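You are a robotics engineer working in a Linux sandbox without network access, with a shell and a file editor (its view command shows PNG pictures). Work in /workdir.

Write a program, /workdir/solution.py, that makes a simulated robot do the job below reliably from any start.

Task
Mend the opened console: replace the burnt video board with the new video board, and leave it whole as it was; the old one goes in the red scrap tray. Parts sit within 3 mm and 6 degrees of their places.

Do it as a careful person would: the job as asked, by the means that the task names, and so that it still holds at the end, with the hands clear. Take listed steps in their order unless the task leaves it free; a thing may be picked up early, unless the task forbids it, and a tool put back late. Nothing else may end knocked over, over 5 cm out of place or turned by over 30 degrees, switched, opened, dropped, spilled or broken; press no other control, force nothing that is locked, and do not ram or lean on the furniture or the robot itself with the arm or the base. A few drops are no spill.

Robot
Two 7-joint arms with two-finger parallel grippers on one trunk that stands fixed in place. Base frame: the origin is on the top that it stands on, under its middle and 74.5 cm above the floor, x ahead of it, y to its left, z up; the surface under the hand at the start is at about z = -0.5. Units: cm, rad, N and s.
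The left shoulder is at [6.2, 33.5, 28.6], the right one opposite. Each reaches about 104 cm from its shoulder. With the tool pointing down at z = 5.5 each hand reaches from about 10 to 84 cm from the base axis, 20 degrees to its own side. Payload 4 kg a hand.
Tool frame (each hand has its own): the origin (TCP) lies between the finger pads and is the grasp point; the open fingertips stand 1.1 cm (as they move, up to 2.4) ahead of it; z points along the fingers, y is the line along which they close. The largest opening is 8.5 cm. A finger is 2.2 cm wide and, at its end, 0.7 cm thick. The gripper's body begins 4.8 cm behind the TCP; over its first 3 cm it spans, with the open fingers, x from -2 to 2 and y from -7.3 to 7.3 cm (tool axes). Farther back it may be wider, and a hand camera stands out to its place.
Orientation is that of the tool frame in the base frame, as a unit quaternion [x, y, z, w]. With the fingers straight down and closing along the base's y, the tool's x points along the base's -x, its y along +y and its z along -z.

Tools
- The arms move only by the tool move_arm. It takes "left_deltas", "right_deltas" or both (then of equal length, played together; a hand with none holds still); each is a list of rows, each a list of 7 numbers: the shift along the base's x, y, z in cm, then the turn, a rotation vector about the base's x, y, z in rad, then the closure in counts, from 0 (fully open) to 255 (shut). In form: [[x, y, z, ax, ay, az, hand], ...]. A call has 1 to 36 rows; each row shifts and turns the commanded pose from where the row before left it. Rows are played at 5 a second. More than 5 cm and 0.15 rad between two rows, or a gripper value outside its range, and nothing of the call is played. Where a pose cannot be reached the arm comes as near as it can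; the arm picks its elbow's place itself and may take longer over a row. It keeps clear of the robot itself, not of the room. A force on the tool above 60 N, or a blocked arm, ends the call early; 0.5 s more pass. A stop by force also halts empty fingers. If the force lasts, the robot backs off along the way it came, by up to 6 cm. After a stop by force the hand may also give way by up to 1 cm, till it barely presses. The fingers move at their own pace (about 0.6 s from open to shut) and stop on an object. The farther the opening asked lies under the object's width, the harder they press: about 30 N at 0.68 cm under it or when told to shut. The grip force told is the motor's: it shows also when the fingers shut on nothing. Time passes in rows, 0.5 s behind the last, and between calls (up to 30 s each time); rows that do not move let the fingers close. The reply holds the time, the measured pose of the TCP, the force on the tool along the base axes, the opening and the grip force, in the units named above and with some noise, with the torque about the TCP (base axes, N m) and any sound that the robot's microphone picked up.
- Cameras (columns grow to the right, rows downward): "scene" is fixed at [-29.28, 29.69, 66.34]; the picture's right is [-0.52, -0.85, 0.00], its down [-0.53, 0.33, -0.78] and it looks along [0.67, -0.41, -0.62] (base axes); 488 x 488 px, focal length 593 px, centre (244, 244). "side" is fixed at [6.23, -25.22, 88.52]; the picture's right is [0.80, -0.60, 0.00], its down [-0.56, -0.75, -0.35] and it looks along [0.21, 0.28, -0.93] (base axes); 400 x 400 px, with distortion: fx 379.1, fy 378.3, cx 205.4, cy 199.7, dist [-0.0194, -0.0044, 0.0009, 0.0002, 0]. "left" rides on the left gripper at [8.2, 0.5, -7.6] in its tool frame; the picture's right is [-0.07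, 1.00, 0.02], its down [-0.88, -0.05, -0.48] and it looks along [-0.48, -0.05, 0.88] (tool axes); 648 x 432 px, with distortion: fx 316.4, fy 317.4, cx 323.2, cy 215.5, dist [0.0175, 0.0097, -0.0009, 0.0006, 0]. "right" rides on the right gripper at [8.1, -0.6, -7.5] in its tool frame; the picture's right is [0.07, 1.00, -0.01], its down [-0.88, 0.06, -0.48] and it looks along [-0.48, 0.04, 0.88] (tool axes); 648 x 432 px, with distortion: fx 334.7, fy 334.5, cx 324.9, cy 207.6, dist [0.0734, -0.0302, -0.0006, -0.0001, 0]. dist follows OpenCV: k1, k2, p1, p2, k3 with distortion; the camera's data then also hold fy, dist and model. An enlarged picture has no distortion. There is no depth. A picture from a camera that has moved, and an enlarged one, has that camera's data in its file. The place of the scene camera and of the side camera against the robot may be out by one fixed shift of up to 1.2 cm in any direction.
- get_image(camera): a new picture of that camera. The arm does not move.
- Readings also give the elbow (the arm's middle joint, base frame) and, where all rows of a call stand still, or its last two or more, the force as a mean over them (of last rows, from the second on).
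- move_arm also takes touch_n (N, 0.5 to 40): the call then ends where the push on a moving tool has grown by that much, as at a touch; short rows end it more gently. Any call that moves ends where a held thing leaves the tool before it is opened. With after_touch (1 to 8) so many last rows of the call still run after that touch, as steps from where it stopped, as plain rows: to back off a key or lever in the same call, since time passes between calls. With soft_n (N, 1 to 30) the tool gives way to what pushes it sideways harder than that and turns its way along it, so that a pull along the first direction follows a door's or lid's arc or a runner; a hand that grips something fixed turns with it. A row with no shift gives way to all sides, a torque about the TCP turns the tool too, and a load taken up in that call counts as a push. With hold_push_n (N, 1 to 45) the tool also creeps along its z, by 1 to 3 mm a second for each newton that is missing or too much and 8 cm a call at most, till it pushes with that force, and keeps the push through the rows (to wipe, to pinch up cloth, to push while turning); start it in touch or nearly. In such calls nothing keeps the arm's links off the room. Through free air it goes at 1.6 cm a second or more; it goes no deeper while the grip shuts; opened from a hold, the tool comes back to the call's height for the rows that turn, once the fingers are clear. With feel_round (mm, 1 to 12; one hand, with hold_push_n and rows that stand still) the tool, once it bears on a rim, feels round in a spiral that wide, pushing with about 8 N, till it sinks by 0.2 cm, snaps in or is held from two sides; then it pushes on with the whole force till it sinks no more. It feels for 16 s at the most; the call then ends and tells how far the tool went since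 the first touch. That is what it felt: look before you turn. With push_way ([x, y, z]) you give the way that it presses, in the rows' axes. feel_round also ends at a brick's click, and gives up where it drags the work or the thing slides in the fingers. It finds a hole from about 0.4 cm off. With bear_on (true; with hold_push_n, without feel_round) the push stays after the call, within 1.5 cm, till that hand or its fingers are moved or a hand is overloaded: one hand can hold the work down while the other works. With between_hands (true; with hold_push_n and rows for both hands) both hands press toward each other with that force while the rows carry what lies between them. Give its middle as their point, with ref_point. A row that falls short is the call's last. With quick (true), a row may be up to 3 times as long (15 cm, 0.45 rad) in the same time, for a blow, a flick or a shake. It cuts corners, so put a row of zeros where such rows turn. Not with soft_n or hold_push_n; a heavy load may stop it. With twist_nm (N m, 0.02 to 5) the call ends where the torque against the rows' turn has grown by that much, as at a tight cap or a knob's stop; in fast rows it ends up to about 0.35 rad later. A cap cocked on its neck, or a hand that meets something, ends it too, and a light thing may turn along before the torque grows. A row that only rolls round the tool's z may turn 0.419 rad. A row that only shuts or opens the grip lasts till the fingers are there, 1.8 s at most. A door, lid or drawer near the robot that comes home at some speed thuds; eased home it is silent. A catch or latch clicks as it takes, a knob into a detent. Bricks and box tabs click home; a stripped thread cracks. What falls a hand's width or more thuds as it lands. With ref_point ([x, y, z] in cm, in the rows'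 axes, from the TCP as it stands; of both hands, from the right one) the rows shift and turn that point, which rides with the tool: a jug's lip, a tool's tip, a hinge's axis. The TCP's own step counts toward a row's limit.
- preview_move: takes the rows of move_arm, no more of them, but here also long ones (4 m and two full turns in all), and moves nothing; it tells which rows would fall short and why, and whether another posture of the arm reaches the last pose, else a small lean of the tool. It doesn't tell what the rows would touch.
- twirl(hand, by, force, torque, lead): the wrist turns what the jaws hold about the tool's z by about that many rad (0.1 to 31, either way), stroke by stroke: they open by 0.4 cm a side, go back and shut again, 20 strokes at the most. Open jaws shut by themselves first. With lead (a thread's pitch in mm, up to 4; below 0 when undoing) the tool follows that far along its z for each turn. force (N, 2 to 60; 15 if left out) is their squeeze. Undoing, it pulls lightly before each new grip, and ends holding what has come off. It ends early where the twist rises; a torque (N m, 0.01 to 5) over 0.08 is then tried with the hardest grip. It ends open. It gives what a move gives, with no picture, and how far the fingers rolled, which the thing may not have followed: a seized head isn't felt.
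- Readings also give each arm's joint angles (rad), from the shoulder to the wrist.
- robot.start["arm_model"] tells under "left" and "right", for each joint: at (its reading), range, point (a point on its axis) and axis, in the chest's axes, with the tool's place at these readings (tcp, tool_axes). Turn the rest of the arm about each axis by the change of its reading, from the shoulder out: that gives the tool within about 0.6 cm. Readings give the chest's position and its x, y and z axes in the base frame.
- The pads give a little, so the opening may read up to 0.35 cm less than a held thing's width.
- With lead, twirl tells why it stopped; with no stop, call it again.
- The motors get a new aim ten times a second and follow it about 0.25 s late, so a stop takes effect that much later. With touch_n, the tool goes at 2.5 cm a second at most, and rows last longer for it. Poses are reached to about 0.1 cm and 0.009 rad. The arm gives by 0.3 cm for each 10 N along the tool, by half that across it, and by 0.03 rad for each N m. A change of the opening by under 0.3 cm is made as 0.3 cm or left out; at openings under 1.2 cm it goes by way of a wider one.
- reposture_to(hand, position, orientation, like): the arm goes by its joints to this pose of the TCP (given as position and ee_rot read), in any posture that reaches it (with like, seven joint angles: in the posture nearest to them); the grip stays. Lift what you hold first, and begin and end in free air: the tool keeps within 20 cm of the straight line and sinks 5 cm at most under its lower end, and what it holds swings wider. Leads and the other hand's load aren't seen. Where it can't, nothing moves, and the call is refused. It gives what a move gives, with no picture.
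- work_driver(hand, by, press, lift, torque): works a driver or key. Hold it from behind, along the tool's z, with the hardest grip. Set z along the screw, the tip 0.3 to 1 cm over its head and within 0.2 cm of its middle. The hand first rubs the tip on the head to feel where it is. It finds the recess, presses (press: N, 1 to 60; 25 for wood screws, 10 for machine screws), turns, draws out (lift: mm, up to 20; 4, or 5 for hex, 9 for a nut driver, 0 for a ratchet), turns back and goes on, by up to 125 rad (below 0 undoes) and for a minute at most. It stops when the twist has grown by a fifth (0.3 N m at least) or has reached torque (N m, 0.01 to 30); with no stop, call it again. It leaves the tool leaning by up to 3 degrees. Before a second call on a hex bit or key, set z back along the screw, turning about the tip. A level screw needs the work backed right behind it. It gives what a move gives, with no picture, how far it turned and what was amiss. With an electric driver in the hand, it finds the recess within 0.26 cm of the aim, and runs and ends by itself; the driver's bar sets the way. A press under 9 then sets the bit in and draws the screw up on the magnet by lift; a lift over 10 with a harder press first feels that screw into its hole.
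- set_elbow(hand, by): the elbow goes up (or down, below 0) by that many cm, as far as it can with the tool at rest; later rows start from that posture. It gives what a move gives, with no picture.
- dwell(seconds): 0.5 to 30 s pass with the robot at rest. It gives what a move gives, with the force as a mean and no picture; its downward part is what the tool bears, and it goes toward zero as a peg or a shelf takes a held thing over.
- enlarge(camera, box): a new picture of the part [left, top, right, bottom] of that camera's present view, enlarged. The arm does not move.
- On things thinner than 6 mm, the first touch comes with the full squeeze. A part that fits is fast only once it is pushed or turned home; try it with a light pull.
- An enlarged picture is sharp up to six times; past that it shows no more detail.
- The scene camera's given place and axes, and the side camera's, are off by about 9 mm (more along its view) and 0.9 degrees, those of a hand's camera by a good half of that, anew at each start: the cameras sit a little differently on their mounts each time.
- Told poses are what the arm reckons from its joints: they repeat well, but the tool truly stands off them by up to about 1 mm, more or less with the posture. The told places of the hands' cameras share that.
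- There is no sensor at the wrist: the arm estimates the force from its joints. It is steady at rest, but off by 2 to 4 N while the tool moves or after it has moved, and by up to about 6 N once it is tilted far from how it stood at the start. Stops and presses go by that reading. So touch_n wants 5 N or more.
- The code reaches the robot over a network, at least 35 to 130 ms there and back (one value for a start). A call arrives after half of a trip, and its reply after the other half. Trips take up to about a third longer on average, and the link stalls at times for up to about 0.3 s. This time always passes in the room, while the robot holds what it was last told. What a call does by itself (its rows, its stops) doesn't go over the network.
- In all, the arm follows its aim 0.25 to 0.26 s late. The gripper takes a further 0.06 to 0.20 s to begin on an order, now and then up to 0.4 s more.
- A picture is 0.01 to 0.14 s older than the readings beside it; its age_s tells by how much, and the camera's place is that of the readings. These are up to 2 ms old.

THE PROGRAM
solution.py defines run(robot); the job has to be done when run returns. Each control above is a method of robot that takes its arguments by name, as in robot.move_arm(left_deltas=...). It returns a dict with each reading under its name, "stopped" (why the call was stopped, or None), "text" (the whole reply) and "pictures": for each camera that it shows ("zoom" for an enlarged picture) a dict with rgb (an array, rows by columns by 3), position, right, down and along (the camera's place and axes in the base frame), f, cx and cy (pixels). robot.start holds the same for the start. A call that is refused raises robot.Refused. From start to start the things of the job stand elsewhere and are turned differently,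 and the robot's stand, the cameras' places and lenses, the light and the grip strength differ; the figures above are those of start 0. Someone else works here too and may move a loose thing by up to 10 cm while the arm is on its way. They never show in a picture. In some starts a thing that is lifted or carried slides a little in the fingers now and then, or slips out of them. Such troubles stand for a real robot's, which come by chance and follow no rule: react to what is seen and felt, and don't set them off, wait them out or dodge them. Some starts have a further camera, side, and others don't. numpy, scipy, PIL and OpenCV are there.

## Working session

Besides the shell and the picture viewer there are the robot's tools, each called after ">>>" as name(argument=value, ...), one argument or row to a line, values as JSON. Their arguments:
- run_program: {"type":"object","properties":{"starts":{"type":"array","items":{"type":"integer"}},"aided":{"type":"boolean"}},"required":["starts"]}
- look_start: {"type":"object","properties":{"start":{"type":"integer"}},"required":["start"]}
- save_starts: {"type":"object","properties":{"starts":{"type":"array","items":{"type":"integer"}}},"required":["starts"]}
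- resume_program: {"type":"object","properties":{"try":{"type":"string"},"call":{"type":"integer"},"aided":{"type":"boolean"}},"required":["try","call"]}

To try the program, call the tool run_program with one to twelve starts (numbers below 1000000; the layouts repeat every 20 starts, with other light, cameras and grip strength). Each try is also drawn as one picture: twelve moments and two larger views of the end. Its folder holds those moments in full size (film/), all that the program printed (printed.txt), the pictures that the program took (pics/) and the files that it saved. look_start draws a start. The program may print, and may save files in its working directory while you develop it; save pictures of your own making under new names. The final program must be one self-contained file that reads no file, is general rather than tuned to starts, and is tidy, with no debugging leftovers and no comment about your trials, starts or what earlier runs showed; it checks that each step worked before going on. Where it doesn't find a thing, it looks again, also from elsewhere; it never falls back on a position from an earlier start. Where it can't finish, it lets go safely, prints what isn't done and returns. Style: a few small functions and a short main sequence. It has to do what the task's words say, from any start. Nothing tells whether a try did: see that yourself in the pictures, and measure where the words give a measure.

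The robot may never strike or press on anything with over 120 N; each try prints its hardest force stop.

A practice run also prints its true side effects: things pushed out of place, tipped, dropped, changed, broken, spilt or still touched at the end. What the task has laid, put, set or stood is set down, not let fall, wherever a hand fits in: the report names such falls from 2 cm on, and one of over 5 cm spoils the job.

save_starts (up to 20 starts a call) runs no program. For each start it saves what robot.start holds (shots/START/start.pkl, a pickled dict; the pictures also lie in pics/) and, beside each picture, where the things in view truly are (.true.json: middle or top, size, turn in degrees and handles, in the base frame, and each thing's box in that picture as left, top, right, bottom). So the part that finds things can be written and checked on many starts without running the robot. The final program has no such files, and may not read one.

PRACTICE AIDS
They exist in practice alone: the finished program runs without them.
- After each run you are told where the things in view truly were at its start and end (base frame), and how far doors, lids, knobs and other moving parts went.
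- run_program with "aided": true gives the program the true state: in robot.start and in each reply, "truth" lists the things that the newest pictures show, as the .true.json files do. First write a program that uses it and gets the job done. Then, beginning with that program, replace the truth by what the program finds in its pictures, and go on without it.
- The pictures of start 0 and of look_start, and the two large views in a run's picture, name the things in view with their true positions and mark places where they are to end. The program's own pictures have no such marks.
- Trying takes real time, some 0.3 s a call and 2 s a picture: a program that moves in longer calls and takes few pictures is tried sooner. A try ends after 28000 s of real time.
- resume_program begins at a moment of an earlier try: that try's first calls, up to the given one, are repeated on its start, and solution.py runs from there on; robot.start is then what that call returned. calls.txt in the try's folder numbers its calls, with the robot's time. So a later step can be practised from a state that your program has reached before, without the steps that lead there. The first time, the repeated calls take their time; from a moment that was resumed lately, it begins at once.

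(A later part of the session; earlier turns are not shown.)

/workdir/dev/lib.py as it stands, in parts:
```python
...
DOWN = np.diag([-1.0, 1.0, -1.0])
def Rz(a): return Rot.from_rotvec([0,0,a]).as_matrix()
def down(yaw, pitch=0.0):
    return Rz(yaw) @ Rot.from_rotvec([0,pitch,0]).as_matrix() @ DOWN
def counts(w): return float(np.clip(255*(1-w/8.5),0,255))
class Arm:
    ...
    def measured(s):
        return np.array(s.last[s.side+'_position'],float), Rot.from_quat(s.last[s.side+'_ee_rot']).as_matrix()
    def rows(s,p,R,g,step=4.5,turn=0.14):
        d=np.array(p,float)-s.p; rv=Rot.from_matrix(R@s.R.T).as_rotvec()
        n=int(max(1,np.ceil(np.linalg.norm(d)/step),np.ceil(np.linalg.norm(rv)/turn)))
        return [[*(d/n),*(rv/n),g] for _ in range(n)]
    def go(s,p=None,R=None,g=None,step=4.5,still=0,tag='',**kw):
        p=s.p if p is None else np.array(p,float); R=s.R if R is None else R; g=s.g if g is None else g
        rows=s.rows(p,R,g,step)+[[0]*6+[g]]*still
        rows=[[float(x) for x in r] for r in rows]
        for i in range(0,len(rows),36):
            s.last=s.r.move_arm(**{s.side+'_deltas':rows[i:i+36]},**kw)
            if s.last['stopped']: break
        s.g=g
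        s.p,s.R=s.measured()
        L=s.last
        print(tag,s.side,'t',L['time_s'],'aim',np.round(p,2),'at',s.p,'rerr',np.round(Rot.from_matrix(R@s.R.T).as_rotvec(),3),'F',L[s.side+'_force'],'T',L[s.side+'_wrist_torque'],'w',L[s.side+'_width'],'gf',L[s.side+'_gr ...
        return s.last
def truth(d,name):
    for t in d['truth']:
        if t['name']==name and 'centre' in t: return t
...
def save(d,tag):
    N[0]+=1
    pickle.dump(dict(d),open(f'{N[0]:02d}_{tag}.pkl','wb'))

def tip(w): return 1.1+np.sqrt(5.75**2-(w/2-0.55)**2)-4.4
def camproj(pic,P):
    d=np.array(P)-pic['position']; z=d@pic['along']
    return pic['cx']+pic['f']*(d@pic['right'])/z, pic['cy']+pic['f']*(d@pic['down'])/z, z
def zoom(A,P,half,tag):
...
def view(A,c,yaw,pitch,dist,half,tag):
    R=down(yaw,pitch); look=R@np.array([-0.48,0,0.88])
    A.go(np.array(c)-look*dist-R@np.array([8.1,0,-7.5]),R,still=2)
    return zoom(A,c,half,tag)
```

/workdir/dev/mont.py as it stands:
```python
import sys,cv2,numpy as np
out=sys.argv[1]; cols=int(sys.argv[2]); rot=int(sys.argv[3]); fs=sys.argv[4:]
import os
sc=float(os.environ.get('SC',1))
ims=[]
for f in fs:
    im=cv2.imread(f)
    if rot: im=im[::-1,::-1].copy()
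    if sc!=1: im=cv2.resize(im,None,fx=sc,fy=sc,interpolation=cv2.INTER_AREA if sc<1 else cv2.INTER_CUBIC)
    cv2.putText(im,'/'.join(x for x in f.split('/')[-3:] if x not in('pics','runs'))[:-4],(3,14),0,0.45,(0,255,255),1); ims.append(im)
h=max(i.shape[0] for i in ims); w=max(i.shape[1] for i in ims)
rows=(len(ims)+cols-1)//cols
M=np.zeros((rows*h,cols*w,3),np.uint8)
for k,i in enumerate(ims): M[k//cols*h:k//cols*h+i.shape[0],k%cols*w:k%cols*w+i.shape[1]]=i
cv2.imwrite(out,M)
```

View /tmp/a.png

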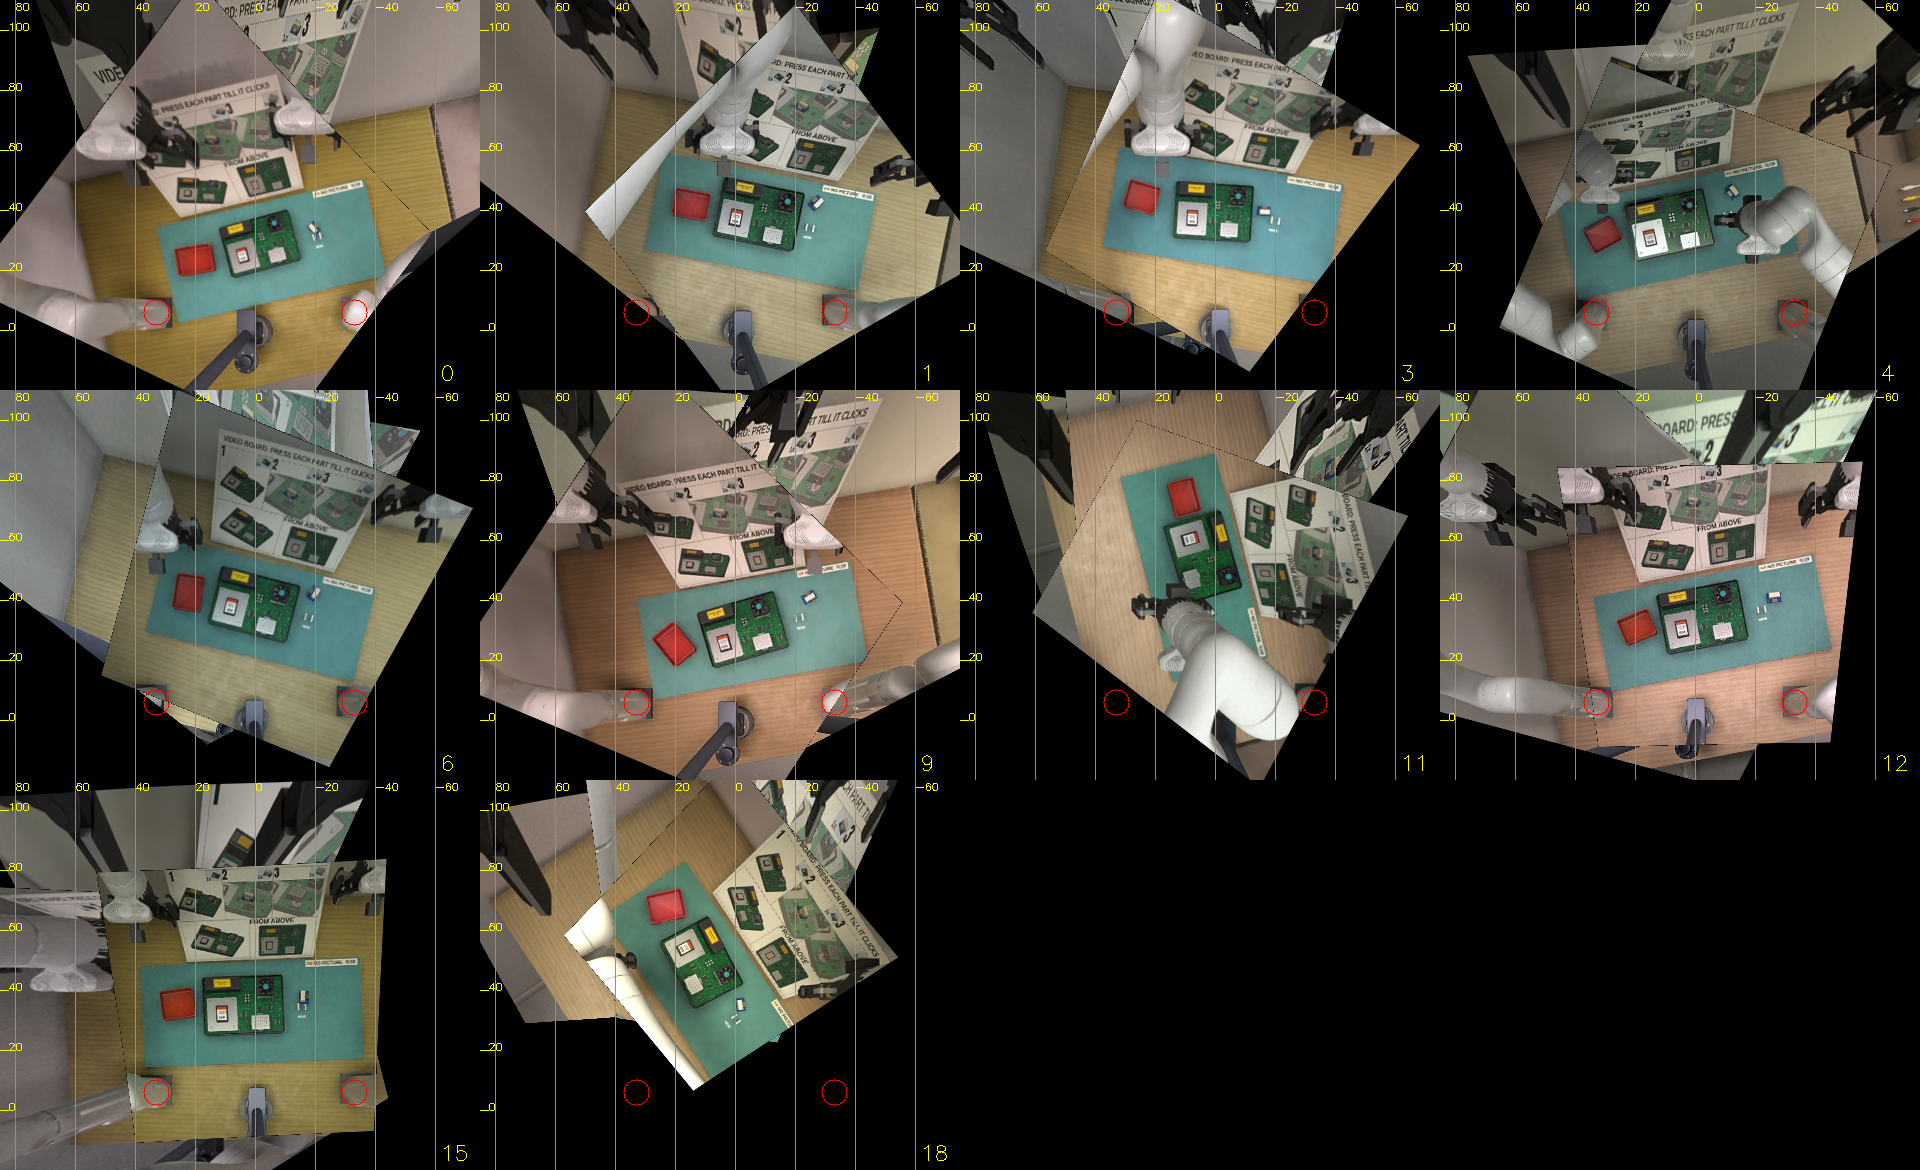

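```bash
cd /workdir && cat > dev/vis0.py <<'E'
import numpy as np,cv2,pickle,glob
from scipy.spatial.transform import Rotation as Rot
from scipy.spatial import cKDTree
from scipy.optimize import least_squares
GRID=np.array([(i,j) for j in range(-2,3) for i in range(-3,4)],float)
def dark_spots(rgb,size):
    g=cv2.GaussianBlur(cv2.cvtColor(rgb,cv2.COLOR_RGB2GRAY).astype('f4'),(0,0),max(0.6,size/10))
    k=int(size*1.7)|1
    bg=cv2.morphologyEx(g,cv2.MORPH_CLOSE,cv2.getStructuringElement(cv2.MORPH_ELLIPSE,(k,k)))
    dark=(bg-g)/(bg+8)
    peak=cv2.dilate(dark,np.ones((k,k),np.uint8))
    n,lab,st,cen=cv2.connectedComponentsWithStats(((dark>0.12)&(dark>0.5*peak)).astype('u1'))
    a=st[:,4]; ok=(a>0.2*size**2)&(a<1.8*size**2)&(a>0.55*st[:,2]*st[:,3])&(np.maximum(st[:,2],st[:,3])<2*size)
    return cen[ok]
def find_grid(rgb,size):
    pts=dark_spots(rgb,size)
    if len(pts)<30: return None
    tree=cKDTree(pts); best=None
    for c,near in zip(pts,tree.query(pts,7)[1]):
        v=pts[near[1:]]-c; a=v[0]
        b=next((w for w in v[1:] if abs(a@w)<0.6*np.linalg.norm(a)*np.linalg.norm(w)),None)
        if b is None: continue
        for a,b in((a,b),(b,a)):
            if a[0]*b[1]-a[1]*b[0]>0: b=-b
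            guess=c+GRID@np.array([a,b]); tol=0.25*min(np.linalg.norm(a),np.linalg.norm(b))
            for ring in(1,2,3):
                d,i=tree.query(guess); use=(d<tol)&(abs(GRID).max(1)<=ring)
                if use.sum()<(7,20,32)[ring-1]: break
                H=cv2.findHomography(GRID[use],pts[i[use]])[0]
                guess=cv2.perspectiveTransform(GRID[None],H)[0]
            else: return GRID[use],pts[i[use]]
def T(R,p):
    M=np.eye(4);M[:3,:3]=R;M[:3,3]=p;return M
def vT(v): return T(Rot.from_rotvec(v[3:6]).as_matrix(),v[:3])
def camT(pic): return T(Rot.from_matrix(np.c_[pic['right'],pic['down'],pic['along']]).as_matrix(),pic['position'])
def proj(pic,C,P):
    q=(np.asarray(P,float)-C[:3,3])@C[:3,:3]; return q[...,:2]/q[...,2:]*pic['f']+[pic['cx']-.5,pic['cy']-.5]
def ap(M,P): return np.asarray(P,float)@M[:3,:3].T+M[:3,3]
def calib(pics,c0,yaw0,verbose=True,free_f=False):
    obs=[]
    M0=vT(np.r_[c0,0,0,yaw0])
    for p in pics:
        size=p['f']*0.19/np.linalg.norm(p['position']-c0)
        r=find_grid(p['rgb'],size)
        if r is None: print('no grid'); continue
        g,uv=r; g=np.c_[g,0*g[:,0]]; e=proj(p,camT(p),ap(M0,g*.55))
        if np.sum((e-e.mean(0))*(uv-uv.mean(0)))<0: g=-g
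        obs.append((p,g,uv))
    def res(x):
        M=vT(np.r_[x[6:9],0,0,x[9]]);E=vT(x[:6])
        return np.concatenate([(proj(p,camT(p)@E,ap(M,g*x[10]))-uv).ravel() for p,g,uv in obs]+[x[:3]/.3*3,x[3:6]/.005*3])
    r=least_squares(res,np.r_[np.zeros(6),c0,yaw0,.55]); x=r.x
    if verbose:
        print(np.round(x,4)); i=0
        for p,g,uv in obs:
            e=r.fun[i:i+2*len(g)].reshape(-1,2); i+=2*len(g)
            q=least_squares(lambda y:(proj(p,camT(p)@vT(x[:6]),ap(vT(np.r_[x[6:9],0,0,x[9]])@vT(y),g*x[10]))-uv).ravel(),np.zeros(6))
            print(len(g),e.mean(0).round(2),e.std(0).round(2),'free',q.x.round(3),q.fun.std().round(2))
    return vT(x[:6]),vT(np.r_[x[6:9],0,0,x[9]]),x[10]
def ortho(pic,C,M,x0,x1,y0,y1,z,ppc):
    X,Y=np.meshgrid(np.arange(x0,x1,1/ppc),np.arange(y1,y0,-1/ppc))
    uv=proj(pic,C,ap(M,np.stack([X,Y,0*X+z],-1))).astype('f4')
    return cv2.remap(pic['rgb'],uv[...,0],uv[...,1],cv2.INTER_LINEAR)
def load(pat): return [pickle.load(open(f,'rb')) for f in sorted(glob.glob(pat))]
if __name__=='__main__':
    ds=load('runs/006_start0/*_can.pkl')+load('runs/006_start0/*_canpre.pkl')
    calib([d['pictures']['zoom'] for d in ds],np.array([24.6,-7.9,3.8]),np.radians(-75))
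    ds=load('runs/002_start0/0*_zoom.pkl')
    calib([d['pictures']['zoom'] for d in ds],np.array([24.6,-7.9,3.8]),np.radians(-75))
E
python3 dev/vis0.py
```

```text
[-1.67900e-01  1.07400e-01 -7.23000e-02  1.00000e-04 -5.20000e-03
 -3.00000e-03  2.46213e+01 -7.80700e+00  3.80970e+00 -1.31680e+00
  5.62300e-01]
35 [0.47 0.4 ] [0.08 0.07] free [ 0.007 -0.006  0.001 -0.001  0.002  0.   ] 0.06
35 [0.13 0.03] [0.06 0.1 ] free [ 0.001  0.001 -0.007 -0.003 -0.003 -0.   ] 0.06
35 [-0.45  0.06] [0.07 0.06] free [-0.004  0.005  0.     0.001 -0.     0.   ] 0.06
35 [-0.3  -0.49] [0.09 0.11] free [-0.014  0.003 -0.011 -0.001  0.001 -0.   ] 0.07
35 [0.14 0.01] [0.13 0.09] free [ 0.003 -0.01   0.011  0.     0.001  0.   ] 0.07
[-1.63000e-01  1.05000e-01 -4.93000e-02  3.00000e-04 -5.10000e-03
  4.50000e-03  2.46212e+01 -7.82010e+00  3.81090e+00 -1.32350e+00
  5.61800e-01]
35 [-1.2  -0.12] [0.11 0.18] free [-0.018 -0.007  0.014 -0.001  0.005  0.   ] 0.07
35 [1.21 0.13] [0.11 0.11] free [ 0.018 -0.001 -0.029  0.002  0.001 -0.   ] 0.05
35 [0.91 0.04] [0.12 0.12] free [-0.008 -0.016  0.015  0.004  0.001  0.   ] 0.07
35 [-0.97 -0.05] [0.29 0.35] free [-0.003  0.015  0.002  0.011  0.     0.005] 0.08
```

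```bash
cd /workdir && python3 - <<'E'
s=open('dev/lib.py').read()
s=s.replace("'j7',L[s.side+'_joint angles'][6]","'j7',L[s.side+'_joint angles'][6],'el',np.round(L[s.side+'_elbow'])")
v=open('dev/vis0.py').read().split("if __name__")[0]
s+=v+'''
def fk(model,q):
    M=np.eye(4); pts=[]
    for p,a,d in zip(np.array(model['point']),np.array(model['axis']),np.asarray(q)-model['at']):
        pts.append(ap(M,p)); R=cv2.Rodrigues(a*d)[0]; M=M@T(R,p-R@p)
    return M@T(np.array(model['tool_axes']).T,model['tcp']),np.array(pts)
def ik(A,p,R):
    model=A.r.start['arm_model'][A.side]; ch=np.array(A.r.start['chest position']); p=p-ch
    lo,hi=np.array(model['range']).T; sh=np.array(model['point'][1]); w=p-R[:,2]*30.95-sh; n=np.cross(w,[0,0,1]); n/=np.linalg.norm(n)
    def res(q):
        M,pts=fk(model,q)
        return np.r_[M[:3,3]-p,30*(M[:3,:3]-R).ravel(),0.3*q[2]]
    az=np.arctan2(w[1],w[0])*model['axis'][0][2]
    r=min((least_squares(res,[az,.5,0,1.6,0,1,j],bounds=(lo+.05,hi-.05)) for j in(-2,0,2)),key=lambda r:r.cost)
    return r.x,r.cost
def repost(A,p,R,tag=''):
    p=np.array(p,float)
    q,c=ik(A,p,R)
    A.last=L=A.r.reposture_to(hand=A.side,position=[float(x) for x in p],orientation=[float(x) for x in Rot.from_matrix(R).as_quat()],like=[float(x) for x in q])
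    A.p,A.R=A.measured()
    print('REP',tag,A.side,L['time_s'],p.round(2),A.p,q.round(2),round(c,4),L[A.side+'_joint angles'],L[A.side+'_elbow'],L['stopped'],[l for l in L['text'].split('\\n') if not l.startswith(('left_','right_','chest','time_s'))])
'''
open('dev/lib.py','w').write(s)
E
cat > dev/e3.py <<'E'
def viewpose(c,yaw,pitch,dist):
    R=down(yaw,pitch); return np.array(c)-R@np.array([-0.48,0,0.88])*dist-R@np.array([8.1,0,-7.5]),R
def run(robot):
    st=robot.start
    can=truth(st,'steel shield can'); nb=truth(st,'new video board'); tray=truth(st,'red scrap tray')
    A=Arm(robot,'left');B=Arm(robot,'right')
    c=np.array(can['centre']); yaw=np.radians(can['yaw']+90); top=can['foot_top_z'][1]; mat=nb['foot_top_z'][0]
    ct=np.array([c[0],c[1],top])
    repost(B,[34,-33,16],down(0))
    repost(A,*viewpose(ct+[4,6,0],yaw-0.7,0.3,26))
    pics=[zoom(A,ct+[4,6,-2],14,'wide')['pictures']['zoom']][:0]
    for dy,pitch in ((0,0),(-0.5,0.45),(-1.2,0),(0.8,0)): pics.append(view(A,ct,yaw+dy,pitch,16,4,'can')['pictures']['zoom'])
    E,M,u=calib(pics,ct,yaw-np.pi/2); s=u/.6; ct=M[:3,3]; R0=M[:3,:3]@Rz(np.pi/2)@DOWN
    pickle.dump((E,M,s),open('cal.pkl','wb'))
    W=5.4*s
    A.go(ct+[0,0,4],R0,counts(W+1.4),still=2)
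    repost(A,ct+[0,0,4],R0)
    for k in range(4): A.go(ct+[0,0,tip(W)-1.1],R0,step=1,still=2,tag='fine')
    def hold(x,y,az,lean):
        R=M[:3,:3]@down(az+np.pi,-lean); return ap(M,np.array([x,y,-1.3])*s)-R[:,2]*2.4,R
    B.go(g=255,still=3)
    p,R=hold(6.3,-2.9,-0.6,0.55); repost(B,p-R[:,2]*6+[0,-4,0],R)
    for x,y in((6.3,-2.9),(5,-2.9),(7,2),(5,2)):
      for az in (0,-0.6):
        for lean in (0.3,0.45,0.6):
            p,R=hold(x,y,az,lean)
            d=robot.preview_move(right_deltas=[[float(v) for v in r] for r in B.rows(p,R,255)]); print(x,y,az,lean,d['text'][:400])
    print(d.keys())
    save(robot.enlarge(camera='scene',box=[150,150,400,400]),'sc')
E
cat dev/lib.py dev/e3.py > solution.py
```

```text
(no output)
```

>>> run_program(
  starts=[0],
  aided=true,
)

```text
start 0: the program crashed; ended at 26 s after 20 calls; force stops 0; side effects: none; picture: runs/007_start0/film.png
truly, at the start (base frame, cm): new video board middle [34.1, -19.4, 0.9], turned 41.0 degrees; steel shield can middle [24.6, -7.9, 2.8], turned -75.0 degrees; red scrap tray top [23.5, 19.2, 0.7], turned -81.0 degrees; video board leaflet middle [52.1, 6.6, 12.7], turned -77.0 degrees; opened console middle [28.7, -1.9, 2.5], turned -75.0 degrees; teal job board middle [26.6, -5.2, 0.2], turned -77.0 degrees; red scrap tray middle [23.5, 19.2, 1.5], turned 99.0 degrees
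truly, at the end (base frame, cm): new video board middle [34.1, -19.4, 0.9], turned 41.0 degrees; steel shield can middle [24.6, -7.9, 2.8], turned -75.0 degrees; red scrap tray top [23.5, 19.2, 0.7], turned -81.0 degrees; teal job board middle [26.6, -5.2, 0.2], turned -77.0 degrees; opened console middle [28.7, -1.9, 2.5], turned -75.0 degrees; red scrap tray middle [23.5, 19.2, 1.5], turned 99.0 degrees; video board leaflet middle [52.1, 6.6, 12.7], turned -77.0 degrees
  0.03  -0.007  0.01  -0.001] 0.06
35 [-0.2   0.14] [0.19 0.15] free [-0.009  0.001  0.01   0.007  0.008  0.003] 0.07
35 [0.22 0.19] [0.14 0.19] free [ 0.008 -0.002  0.005 -0.012  0.002  0.002] 0.07
 left t 17.6 aim [24.62 -7.87  7.81] at [24.59 -7.96  7.79] rerr [ 0.003  0.004 -0.   ] F [0.1, 0.6, -2.9] T [-0.39, 0.16, 0.15] w 6.34 gf 0.0 j7 1.855 el [14. 10. 63.] stop  []
REP  left 18.8 [24.62 -7.87  7.81] [24.65 -7.85  7.8 ] [ 1.14  0.62  0.    1.81 -0.    0.7   1.74] 0.0 [1.152, 0.625, 0.021, 1.813, -0.023, 0.707, 1.766] [16.52, 10.69, 62.7] None []
fine left t 20.3 aim [24.62 -7.87  4.84] at [24.6  -7.9   4.87] rerr [ 0.004  0.002 -0.002] F [-0.3, 0.8, 0.4] T [-0.15, 0.0, 0.21] w 6.34 gf 0.1 j7 1.756 el [17.  9. 61.] stop  []
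fine left t 21.5 aim [24.62 -7.87  4.84] at [24.6  -7.9   4.87] rerr [ 0.004  0.002 -0.002] F [-0.4, 0.8, 0.3] T [-0.14, 0.0, 0.2] w 6.34 gf 0.0 j7 1.756 el [17.  9. 61.] stop  []
fine left t 22.6 aim [24.62 -7.87  4.84] at [24.64 -7.89  4.75] rerr [-0.004  0.001  0.006] F [-1.7, 0.5, 0.8] T [-0.22, -0.1, 0.11] w 6.34 gf 0.0 j7 1.758 el [17.  9. 61.] stop  []
fine left t 23.8 aim [24.62 -7.87  4.84] at [24.59 -7.82  4.89] rerr [ 0.    -0.002 -0.002] F [-1.1, 0.4, 1.0] T [-0.23, 0.02, 0.03] w 6.34 gf 0.1 j7 1.758 el [17.  9. 61.] stop  []
 right t 25.9 aim [ 34.02 -33.    15.98] at [ 34.02 -33.    15.97] rerr [ 0.002 -0.002 -0.   ] F [0.0, -0.1, 1.3] T [-0.06, 0.12, 0.0] w 0.0 gf 24.7 j7 2.998 el [ 13. -37.  70.] stop  []
Traceback (most recent call last):
  File "solution.py", line 163, in run
    p,R=hold(6.3,-2.9,-0.6,0.55); repost(B,p-R[:,2]*6+[0,-4,0],R)
                                  ~~~~~~^^^^^^^^^^^^^^^^^^^^^^^^^
  File "solution.py", line 139, in repost
    A.last=L=A.r.reposture_to(hand=A.side,position=[float(x) for x in p],orientation=[float(x) for x in Rot.from_matrix(R).as_quat()],like=[float(x) for x in q])
             ~~~~~~~~~~~~~~~~^^^^^^^^^^^^^^^^^^^^^^^^^^^^^^^^^^^^^^^^^^^^^^^^^^^^^^^^^^^^^^^^^^^^^^^^^^^^^^^^^^^^^^^^^^^^^^^^^^^^^^^^^^^^^^^^^^^^^^^^^^^^^^^^^^^^
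Refused: it found no way there; nothing moved
```

```bash
cd /workdir && cut -c1-260 runs/007_start0/printed.txt | head -14; P=runs/007_start0/pics; python3 dev/mont.py /tmp/a.png 2 0 $(ls $P/*zoom.png | head -1) $(ls runs/007_start0/film/* | tail -1)
```

```text
REP  right 2.8 [ 34. -33.  16.] [ 34.02 -33.    15.98] [-0.4   0.19 -0.46  2.23  0.12  0.75  3.  ] 0.0095 [-0.414, 0.195, -0.469, 2.224, 0.127, 0.75, 3.0] [12.99, -36.7, 69.89] None []
REP  left 4.9 [28.93 -2.05 19.79] [28.91 -2.04 19.78] [ 0.89  0.56  0.    1.51 -0.13  1.35  2.73] 0.0 [0.901, 0.557, 0.012, 1.51, -0.14, 1.349, 2.745] [20.18, 15.92, 64.3] None []
 left t 7.1 aim [25.01 -7.79 10.38] at [25.04 -7.84 10.32] rerr [-0.004 -0.003 -0.001] F [-0.5, -0.5, -0.3] T [-0.07, 0.0, 0.08] w 8.51 gf 0.1 j7 1.906 el [13. 11. 64.] stop  []
 left t 9.1 aim [27.75 -8.66  9.54] at [27.77 -8.62  9.6 ] rerr [ 0.004  0.003 -0.005] F [0.7, -0.7, -2.3] T [-0.12, 0.29, 0.13] w 8.51 gf 0.1 j7 2.562 el [27.  9. 56.] stop  []
 left t 11.3 aim [24.85 -8.24 10.38] at [24.78 -8.32 10.39] rerr [-0.004  0.002 -0.   ] F [-0.5, -1.4, -2.1] T [0.04, 0.0, 0.11] w 8.51 gf 0.1 j7 2.819 el [18. 13. 63.] stop  []
 left t 15.3 aim [24.8  -7.53 10.38] at [24.8  -7.48 10.42] rerr [ 0.001 -0.002  0.001] F [-1.2, -0.1, -2.2] T [-0.29, -0.1, 0.04] w 8.51 gf 0.1 j7 1.215 el [11. 10. 64.] stop  []
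[ 2.72600e-01  8.82000e-02  5.19000e-02 -1.20000e-03  7.00000e-04
 -3.00000e-04  2.46153e+01 -7.87380e+00  3.81100e+00 -1.31220e+00
  5.41200e-01]
35 [-1.03 -0.23] [0.13 0.16] free [-0.019 -0.005  0.021 -0.007  0.007  0.002] 0.07
35 [ 1.01 -0.09] [0.13 0.11] free [ 0.016 -0.008  0.03  -0.007  0.01  -0.001] 0.06
35 [-0.2   0.14] [0.19 0.15] free [-0.009  0.001  0.01   0.007  0.008  0.003] 0.07
35 [0.22 0.19] [0.14 0.19] free [ 0.008 -0.002  0.005 -0.012  0.002  0.002] 0.07
 left t 17.6 aim [24.62 -7.87  7.81] at [24.59 -7.96  7.79] rerr [ 0.003  0.004 -0.   ] F [0.1, 0.6, -2.9] T [-0.39, 0.16, 0.15] w 6.34 gf 0.0 j7 1.855 el [14. 10. 63.] stop  []
```

View /tmp/a.png

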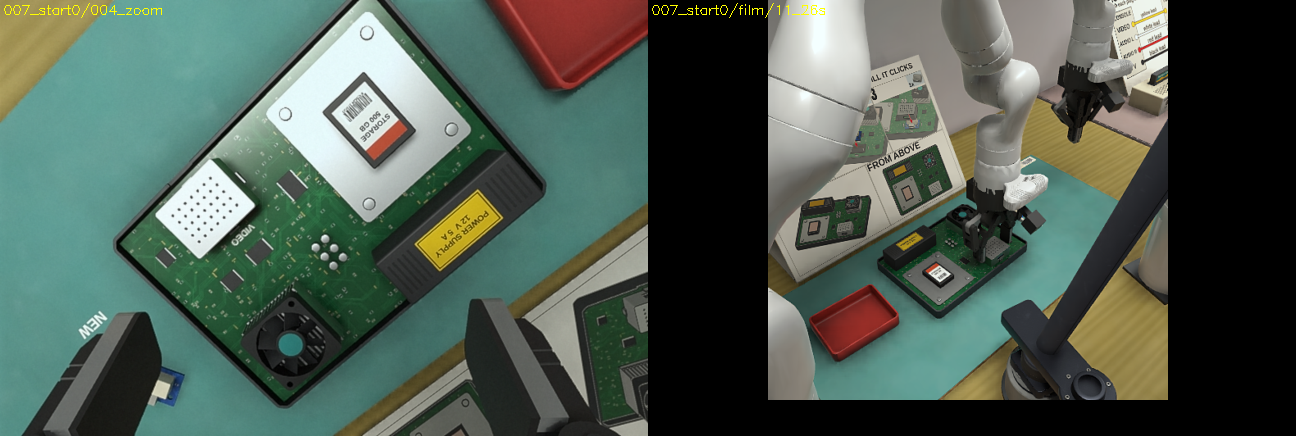

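```bash
cd /workdir && cat > dev/g1.py <<'E'
import sys; sys.path.insert(0,'dev')
from vis0 import *
def gridded(im,x0,x1,y0,y1,ppc,step):
    im=im[...,::-1].copy()
    for x in np.arange(np.ceil(x0/step)*step,x1,step):
        for y in np.arange(np.ceil(y0/step)*step,y1,step):
            cv2.circle(im,(int(round((x-x0)*ppc)),int(round((y1-y)*ppc))),1,(255,0,255),-1)
            cv2.putText(im,'%g'%round(y,2),(0,int((y1-y)*ppc)+4),0,.35,(0,255,255))
        cv2.putText(im,'%g'%round(x,2),(int((x-x0)*ppc)-6,10),0,.35,(0,255,255))
    return im
if __name__=='__main__':
    ds=load('runs/007_start0/*_can.pkl'); w=load('runs/007_start0/*_wide.pkl')[0]['pictures']['zoom']
    w2=dict(w); w2['rgb']=cv2.resize(w['rgb'],None,fx=3,fy=3,interpolation=cv2.INTER_CUBIC); w2['f']*=3; w2['cx']*=3; w2['cy']*=3
    E,M,u=calib([d['pictures']['zoom'] for d in ds]+[w2],np.array([24.6,-7.9,3.8]),np.radians(-75))
    M[:3,:3]*=u/.6
    b=(-19,9,-4.5,16.5)
    cv2.imwrite('/tmp/a.png',np.hstack([gridded(ortho(w,camT(w)@E,M,*b,z,32),*b,32,1) for z in(-2.1,-1.3)]))
E
python3 dev/g1.py
```

```text
[ 3.82800e-01  2.83000e-02 -5.19900e-01 -5.20000e-03 -5.90000e-03
 -3.60000e-03  2.46183e+01 -7.87150e+00  3.81110e+00 -1.31030e+00
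  5.61000e-01]
35 [-1.01 -0.26] [0.1  0.08] free [-0.02  -0.001  0.014 -0.004 -0.    -0.   ] 0.07
35 [ 1.14 -0.08] [0.09 0.06] free [ 0.018 -0.01   0.018 -0.007  0.002 -0.   ] 0.06
35 [-0.19  0.08] [0.09 0.07] free [-0.003  0.003  0.     0.001  0.002  0.001] 0.07
35 [0.22 0.17] [0.07 0.12] free [ 0.004  0.002 -0.004 -0.004 -0.001 -0.   ] 0.07
35 [-0.14  0.1 ] [0.16 0.18] free [ 0.003 -0.001 -0.021 -0.002 -0.003  0.   ] 0.17
```

View /tmp/a.png

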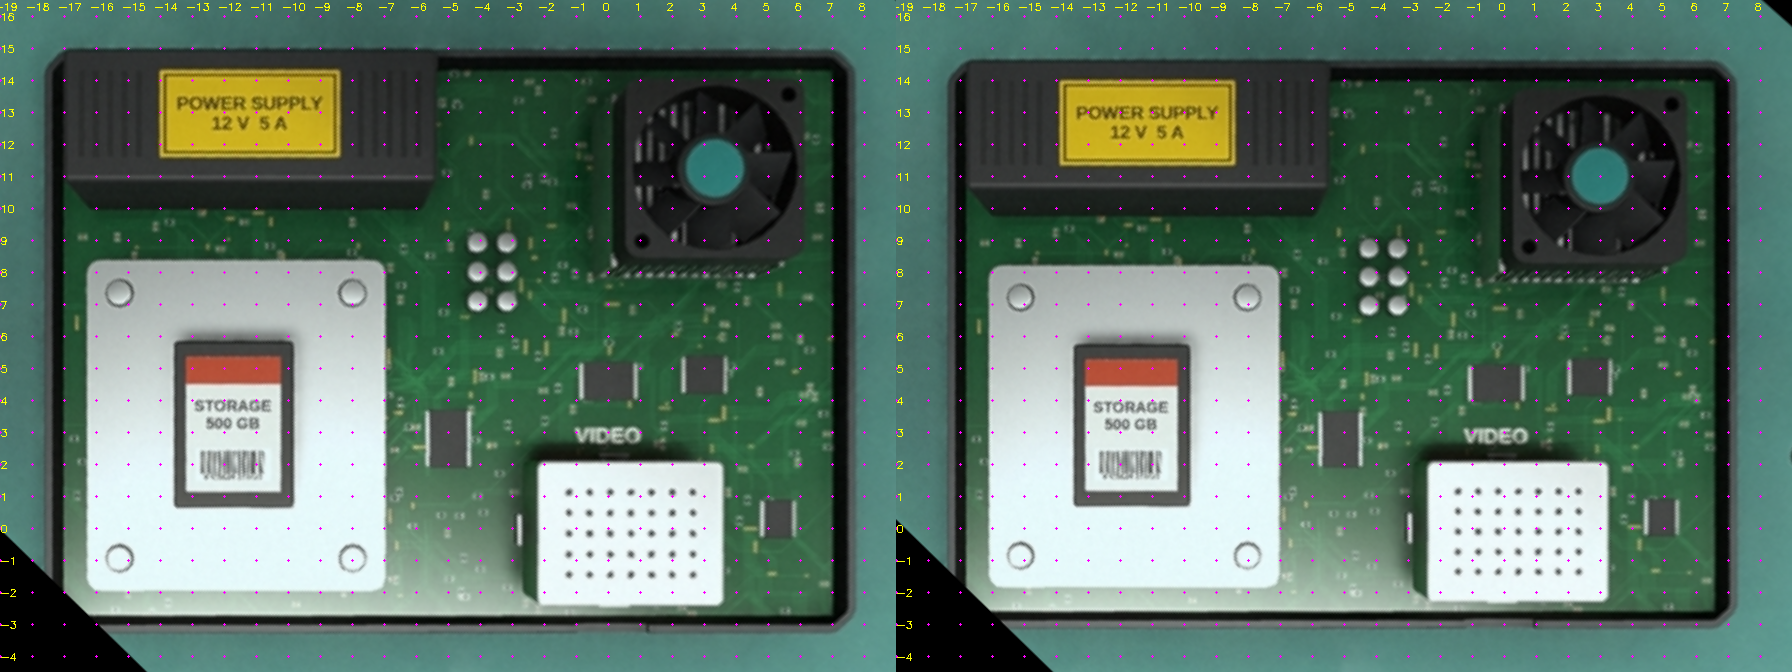

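```bash
cd /workdir && cat >> dev/lib.py <<'E'

def Ry(a): return Rot.from_rotvec([0,a,0]).as_matrix()
HAND_BALLS=np.array([(0,4.3,-6,2.7),(0,-4.3,-6,2.7),(0,0,-9,4.2),(0,0,-14,4.6),(0,0,-20,4.6),(0,0,-26,5),(8.7,0,-8.7,2.6),(5.5,2.5,-16.5,3),(5.5,-2.5,-16.5,3),(-4.5,0,-12,2.5)],float)
def posture(side,p,R,swivel=0.0):
    m=1 if side=='left' else -1; S=np.array([6,33*m,28.6]); L1,L2,L3=42.08,31.43,30.95
    W=p-L3*R[:,2]; v=W-S; d=np.linalg.norm(v)
    if not 26<d<72: return None
    q4=np.arccos((d*d-L1*L1-L2*L2)/(2*L1*L2))
    R3=Rot.from_rotvec(v/d*swivel).as_matrix()@Rz(np.arctan2(v[1],v[0]))@Ry(np.arccos(v[2]/d)-np.arctan2(L2*np.sin(q4),L1+L2*np.cos(q4)))
    Rw=(R3@Ry(q4)).T@R@Rz(np.pi)
    zyz=lambda M:[np.arctan2(M[1,2],M[0,2]),np.arccos(M[2,2]),np.arctan2(M[2,1],-M[2,0])]
    q=np.r_[zyz(R3),q4,zyz(Rw)]*[-m,1,m,1,m,1,m]
    Eb=S+L1*R3[:,2]
    balls=np.r_[np.c_[np.r_[np.linspace(S,Eb,7),np.linspace(Eb,W,6)],np.full(13,5.)],np.c_[HAND_BALLS[:,:3]@R.T+p,HAND_BALLS[:,3]]]
    return q,balls
def gap(a,b): return (np.linalg.norm(a[:,None,:3]-b[:,:3],axis=2)-a[:,None,3]-b[:,3]).min()
def ik(A,p,R):
    q=posture(A.side,p,R)[0]; return np.clip(q,-3,3),0
def viewpose(c,yaw,pitch,dist):
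    R=down(yaw,pitch); return np.array(c)-R@np.array([-0.48,0,0.88])*dist-R@np.array([8.1,0,-7.5]),R
def fl(rows): return [[float(v) for v in r] for r in rows]
def show(A,L,tag):
    A.last=L; A.p,A.R=A.measured(); print(tag,L['time_s'],A.p,L[A.side+'_force'],L[A.side+'_width'],L['stopped'],[l for l in L['text'].split('\n') if not l.startswith(('left_','right_','chest','time_s','left joints','right joints'))])
E
cat > dev/e4.py <<'E'
def run(robot):
    st=robot.start
    can=truth(st,'steel shield can'); nb=truth(st,'new video board'); tray=truth(st,'red scrap tray')
    A=Arm(robot,'left');B=Arm(robot,'right')
    c=np.array(can['centre']); yaw=np.radians(can['yaw']+90); top=can['foot_top_z'][1]; mat=truth(st,'opened console')['foot_top_z'][0]
    ct=np.array([c[0],c[1],top])
    repost(B,[34,-33,16],down(-0.5))
    repost(A,*viewpose(ct,yaw-0.3,0.2,28))
    pics=[zoom(A,ct,4,'can')['pictures']['zoom']]
    for dy,pitch,dist in ((-0.3,0.45,16),(-0.8,0,15),(1.0,0,15),(0,0,15)): pics.append(view(A,ct,yaw+dy,pitch,dist,4,'can')['pictures']['zoom'])
    E,M,u=calib(pics,ct,yaw-np.pi/2); s=u/.6; ct=M[:3,3]; R0=M[:3,:3]@Rz(np.pi/2)@DOWN
    pickle.dump((E,M,s),open('cal.pkl','wb'))
    W=5.4*s
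    A.go(ct+[0,0,4],R0,counts(W+1.4),still=2)
    A.go(ct+[0,0,tip(W)-1.2],R0,step=1,still=2,tag='fine')
    B.go(g=255,still=3)
    wb=posture('left',A.p,A.R)[1]; cands=[]
    for az in np.arange(-1.2,1.3,.3):
      for lean in (.45,.6):
        for roll in np.arange(-1.5,1.6,.3):
            R=M[:3,:3]@down(az+np.pi,-lean)@Rz(roll); p=ap(M,np.array([5.7,3.2,-2.1])*s)-R[:,2]*2.4+[0,0,.6]
            r=posture('right',p,R)
            if r is None or abs(r[0][6])>2.9 or abs(r[0][5])>1.95 or abs(r[0][4])>2.6 or r[0][5]<.25: continue
            cands.append((min(gap(r[1],wb),(r[1][:,2]-r[1][:,3]).min()-mat-.5),az,lean,roll,p,R,r[0].round(2)))
    cands.sort(key=lambda c:-c[0])
    for c_ in cands[:5]: print(np.round(c_[:4],2),c_[6])
    p,R=cands[0][4:6]
    repost(B,p-R[:,2]*6+[0,0,1],R)
    for c_ in cands[::6]:
        d=robot.preview_move(right_deltas=fl(B.rows(*c_[4:6],255))); print(np.round(c_[:4],2),d['text'][:200])
    B.go(p+[0,0,1],R,step=2)
    B.go(p-[0,0,1],R,step=.2,touch_n=6)
    show(B,robot.move_arm(right_deltas=[[0]*6+[255]]*8,hold_push_n=30,push_way=[0,0,-1],bear_on=True),'bear')
    sc=st['pictures']['scene']; u_,v_,_=camproj(sc,ct+[0,-3,12])
    robot.enlarge(camera='scene',box=[int(u_-120),int(v_-120),int(u_+120),int(v_+120)])
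    A.go(g=255,still=4,tag='grip')
    zoom(A,ct,4,'cangrip')
    for i in range(6):
        L=A.go(A.p+[0,0,0.2],step=0.1,still=2,tag='pull'); print(L['right_force'],L['right_position'])
    A.go(A.p+[0,0,2.5],R0,step=.5)
    d=zoom(A,A.p-[0,0,1],4,'canheld')
    park=ap(M,[0,-7.5,0])
    A.go([park[0],park[1],A.p[2]],R0,step=2)
    A.go([park[0],park[1],mat+2.1*s+tip(W)-1.2+0.6],R0,step=1)
    A.go(A.p-[0,0,1.5],step=0.1,touch_n=6,tag='set')
    A.go(g=counts(W+1.4),still=3)
    A.go(A.p+[0,0,6])
    A.go(ct+[0,0,4],R0,still=2)
    d=zoom(A,ct-[0,0,1],2.5,'old'); print(d['truth'])
E
cat dev/lib.py dev/e4.py > solution.py
```

```text
(no output)
```

>>> run_program(
  starts=[0],
  aided=true,
)

```text
start 0: the program ran to its end; ended at 58 s after 56 calls; force stops 0; side effects: vp case is still touched; picture: runs/008_start0/film.png
truly, at the start (base frame, cm): new video board middle [34.1, -19.4, 0.9], turned 41.0 degrees; steel shield can middle [24.6, -7.9, 2.8], turned -75.0 degrees; red scrap tray top [23.5, 19.2, 0.7], turned -81.0 degrees; video board leaflet middle [52.1, 6.6, 12.7], turned -77.0 degrees; opened console middle [28.7, -1.9, 2.5], turned -75.0 degrees; teal job board middle [26.6, -5.2, 0.2], turned -77.0 degrees; red scrap tray middle [23.5, 19.2, 1.5], turned 99.0 degrees
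truly, at the end (base frame, cm): new video board middle [34.1, -19.4, 0.9], turned 41.0 degrees; steel shield can middle [17.4, -9.8, 1.2], turned -75.0 degrees; burnt video board middle [24.6, -7.8, 2.8], turned -75.0 degrees; red scrap tray top [23.5, 19.2, 0.7], turned -81.0 degrees; teal job board middle [26.6, -5.2, 0.2], turned -77.0 degrees; opened console middle [28.7, -1.9, 2.5], turned -75.0 degrees; red scrap tray middle [23.5, 19.2, 1.5], turned 99.0 degrees; video board leaflet middle [52.1, 6.6, 12.7], turned -77.0 degrees
, -3.5] T [-0.62, 0.28, -0.18] w 5.05 gf 30.0 j7 1.852 el [15.  9. 62.] stop  []
[-1.9, -4.8, 31.6] [30.12, -12.72, 4.43]
 left t 48.6 aim [24.59 -7.86  8.37] at [24.64 -7.81  8.43] rerr [-0.004 -0.002  0.001] F [0.7, 0.5, -2.7] T [-0.3, 0.17, 0.04] w 5.05 gf 29.9 j7 1.845 el [15. 10. 63.] stop  []
 left t 50.0 aim [17.34 -9.75  8.43] at [17.28 -9.84  8.41] rerr [-0.004 -0.002  0.001] F [0.5, -0.9, -0.9] T [0.25, 0.22, -0.01] w 5.05 gf 29.6 j7 1.688 el [11.  9. 63.] stop  []
 left t 51.6 aim [17.34 -9.75  3.65] at [17.32 -9.71  3.59] rerr [0.001 0.004 0.001] F [0.5, -0.5, -1.7] T [-0.13, 0.1, 0.19] w 5.05 gf 29.4 j7 1.688 el [11.  6. 61.] stop  []
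set left t 54.0 aim [17.32 -9.71  2.09] at [17.34 -9.75  3.07] rerr [0. 0. 0.] F [0.2, -0.2, 0.3] T [-0.25, 0.05, 0.2] w 5.05 gf 29.6 j7 1.686 el [12.  6. 61.] stop stopped in row 9 (left hand): the force on the tool changed by as much as was asked; the commanded p []
 left t 55.5 aim [17.34 -9.75  3.07] at [17.34 -9.75  3.08] rerr [-0.002  0.002 -0.   ] F [0.0, -0.1, 0.1] T [-0.26, 0.03, 0.21] w 6.37 gf 0.0 j7 1.686 el [12.  6. 61.] stop  []
 left t 56.6 aim [17.34 -9.75  9.08] at [17.32 -9.68  9.05] rerr [ 0.006 -0.001 -0.002] F [-0.2, 0.3, -2.1] T [-0.05, 0.12, 0.04] w 6.37 gf 0.2 j7 1.656 el [11. 10. 64.] stop  []
 left t 58.0 aim [24.59 -7.84  7.75] at [24.64 -7.85  7.72] rerr [0.    0.    0.003] F [-0.4, 1.2, -2.4] T [-0.37, 0.05, -0.09] w 6.37 gf 0.0 j7 1.84 el [15. 10. 63.] stop  []
[{'name': 'new video board', 'centre': [34.1, -19.4, 0.9], 'size': [4.1, 2.8, 1.3], 'yaw': 41.0, 'tilt': 0, 'foot_top_z': [0.2, 1.6]}, {'name': 'steel shield can', 'centre': [17.4, -9.8, 1.2], 'size': [5.1, 3.9, 2.0], 'yaw': -75.0, 'tilt': 0, 'foot_top_z': [0.2, 2.2]}, {'name': 'burnt video board', 'centre': [24.6, -7.8, 2.8], 'size': [4.1, 2.8, 1.3], 'yaw': -75.0, 'tilt': 0, 'foot_top_z': [2.1, 3.4]}, {'name': 'red scrap tray', 'top': [23.5, 19.2, 0.7], 'size': [11.1, 8.4], 'yaw': -81.0}, {'name': 'teal job board', 'centre': [26.6, -5.2, 0.2], 'size': [70.5, 32.7, 1.6], 'yaw': -77.0, 'tilt': 0, 'foot_top_z': [-0.6, 1.0]}, {'name': 'opened console', 'centre': [28.7, -1.9, 2.5], 'size': [23.4, 16.8, 4.6], 'yaw': -75.0, 'tilt': 0, 'foot_top_z': [0.2, 4.8]}, {'name': 'red scrap tray', 'centre': [23.5, 19.2, 1.5], 'size': [11.7, 9.0, 2.5], 'yaw': 99.0, 'tilt': 0, 'foot_top_z': [0.2, 2.7]}, {'name': 'video board leaflet', 'centre': [52.1, 6.6, 12.7], 'size': [42.0, 19.3, 26.5], 'yaw': -77.0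, 'tilt': 0, 'foot_top_z': [-0.5, 26.0]}]
```

```bash
cd /workdir && sed 's/rerr [^]]*]//; s/T \[[^]]*]//' runs/008_start0/printed.txt | cut -c1-200 | sed -n '7,14p;18,50p'; P=runs/008_start0/pics; python3 dev/mont.py /tmp/a.png 2 0 $(ls $P/*zoom.png | sed -n '6p;9p')
```

```text
[ 3.80000e-01 -3.35000e-02 -2.34000e-01 -6.40000e-03 -4.90000e-03
 -4.00000e-04  2.45945e+01 -7.84250e+00  3.75030e+00 -1.31320e+00
  5.53400e-01]
35 [-0.08  0.09] [0.3  0.19] free [-0.018 -0.041  0.14  -0.001  0.005  0.   ] 0.06
35 [-0.23 -0.01] [0.06 0.06] free [-0.003  0.002 -0.009 -0.004  0.002 -0.   ] 0.05
35 [ 0.55 -0.03] [0.1  0.08] free [ 0.01  -0.006 -0.006  0.     0.002  0.001] 0.07
35 [0.22 0.33] [0.1  0.08] free [ 0.004  0.003 -0.01  -0.003  0.001  0.001] 0.07
35 [-0.44 -0.38] [0.16 0.17] free [-0.006  0.024 -0.03  -0.002  0.003  0.001] 0.07
[ 2.61  0.9   0.6  -0.3 ] [ 0.32  0.77 -0.    1.95 -0.48  0.95 -0.04]
[2.61 0.9  0.6  0.  ] [ 0.32  0.77 -0.    1.95 -0.48  0.95 -0.34]
[2.35 1.2  0.6  0.  ] [ 0.42  0.81 -0.    1.83 -0.34  1.05 -0.28]
[ 2.29  0.6   0.6  -0.3 ] [ 0.23  0.74 -0.    2.09 -0.67  0.82 -0.05]
[2.29 0.6  0.6  0.  ] [ 0.23  0.74 -0.    2.09 -0.67  0.82 -0.35]
REP  right 29.4 [ 33.13 -14.08  10.35] [ 33.11 -14.08  10.36] [ 0.27  0.68 -0.    1.84 -0.4   1.14 -0.12] 0 [0.262, 0.675, -0.007, 1.841, -0.396, 1.143, -0.119] [31.6, -26.71, 61.41] None []
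[ 2.61  0.9   0.6  -0.3 ] every row is in reach
[ 2.15  0.6   0.6  -0.6 ] every row is in reach
[1.5 0.3 0.6 0. ] every row is in reach
[1.15 0.9  0.45 0.  ] every row is in reach
[ 1.01  0.6   0.6  -0.9 ] every row is in reach
[0.78 0.9  0.6  0.6 ] every row is in reach
[0.37 0.3  0.45 0.  ] every row is in reach
[0.07 0.6  0.6  0.6 ] every row is in reach
[-0.08  0.6   0.6  -1.2 ] every row is in reach
[-0.34  0.9   0.45  0.6 ] every row is in reach
[-0.63  0.    0.45 -1.2 ] every row is in reach
[-0.89  0.9   0.6  -1.5 ] every row is in reach
[-1.04  0.9   0.6   1.5 ] every row is in reach
[-1.31  0.    0.6  -1.5 ] every row is in reach
[-1.64  0.    0.6   0.6 ] every row is in reach
[-1.91  0.3   0.45 -1.5 ] every row is in reach
[-2.21  1.2   0.45 -1.5 ] every row is in reach
[-2.39  0.3   0.45  1.5 ] every row is in reach
[-3.34  0.    0.45  1.2 ] every row is in reach
 right t 31.5 aim [ 30.03 -12.72   5.39] at [ 30.04 -12.7    5.32]  F [-2.0, -1.0, -2.3]  w 0.0 gf 23.9 j7 -0.08 el [ 34. -25.  59.] stop  []
 right t 33.4 aim [ 30.03 -12.72   3.39] at [ 30.1  -12.73   4.46]  F [-0.5, -2.6, 1.0]  w 0.0 gf 23.6 j7 -0.072 el [ 34. -25.  59.] stop stopped in row 7 (right hand): the force on the tool changed b
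bear 35.6 [ 30.12 -12.73   4.43] [-2.1, -5.1, 31.4] 0.0 None []
grip left t 37.4 aim [24.59 -7.83  4.62] at [24.59 -7.85  4.65]  F [-0.1, -0.2, -1.4]  w 5.05 gf 29.6 j7 1.859 el [16.  8. 61.] stop  []
pull left t 39.0 aim [24.59 -7.85  4.85] at [24.59 -7.85  4.65]  F [0.4, -1.1, -7.4]  w 5.05 gf 29.5 j7 1.857 el [16.  8. 61.] stop  []
[-2.0, -5.0, 31.7] [30.12, -12.73, 4.43]
pull left t 40.5 aim [24.59 -7.85  4.85] at [24.59 -7.85  4.65]  F [0.6, -1.9, -13.8]  w 5.05 gf 29.9 j7 1.857 el [16.  8. 61.] stop  []
[-2.0, -5.0, 31.7] [30.12, -12.73, 4.43]
```

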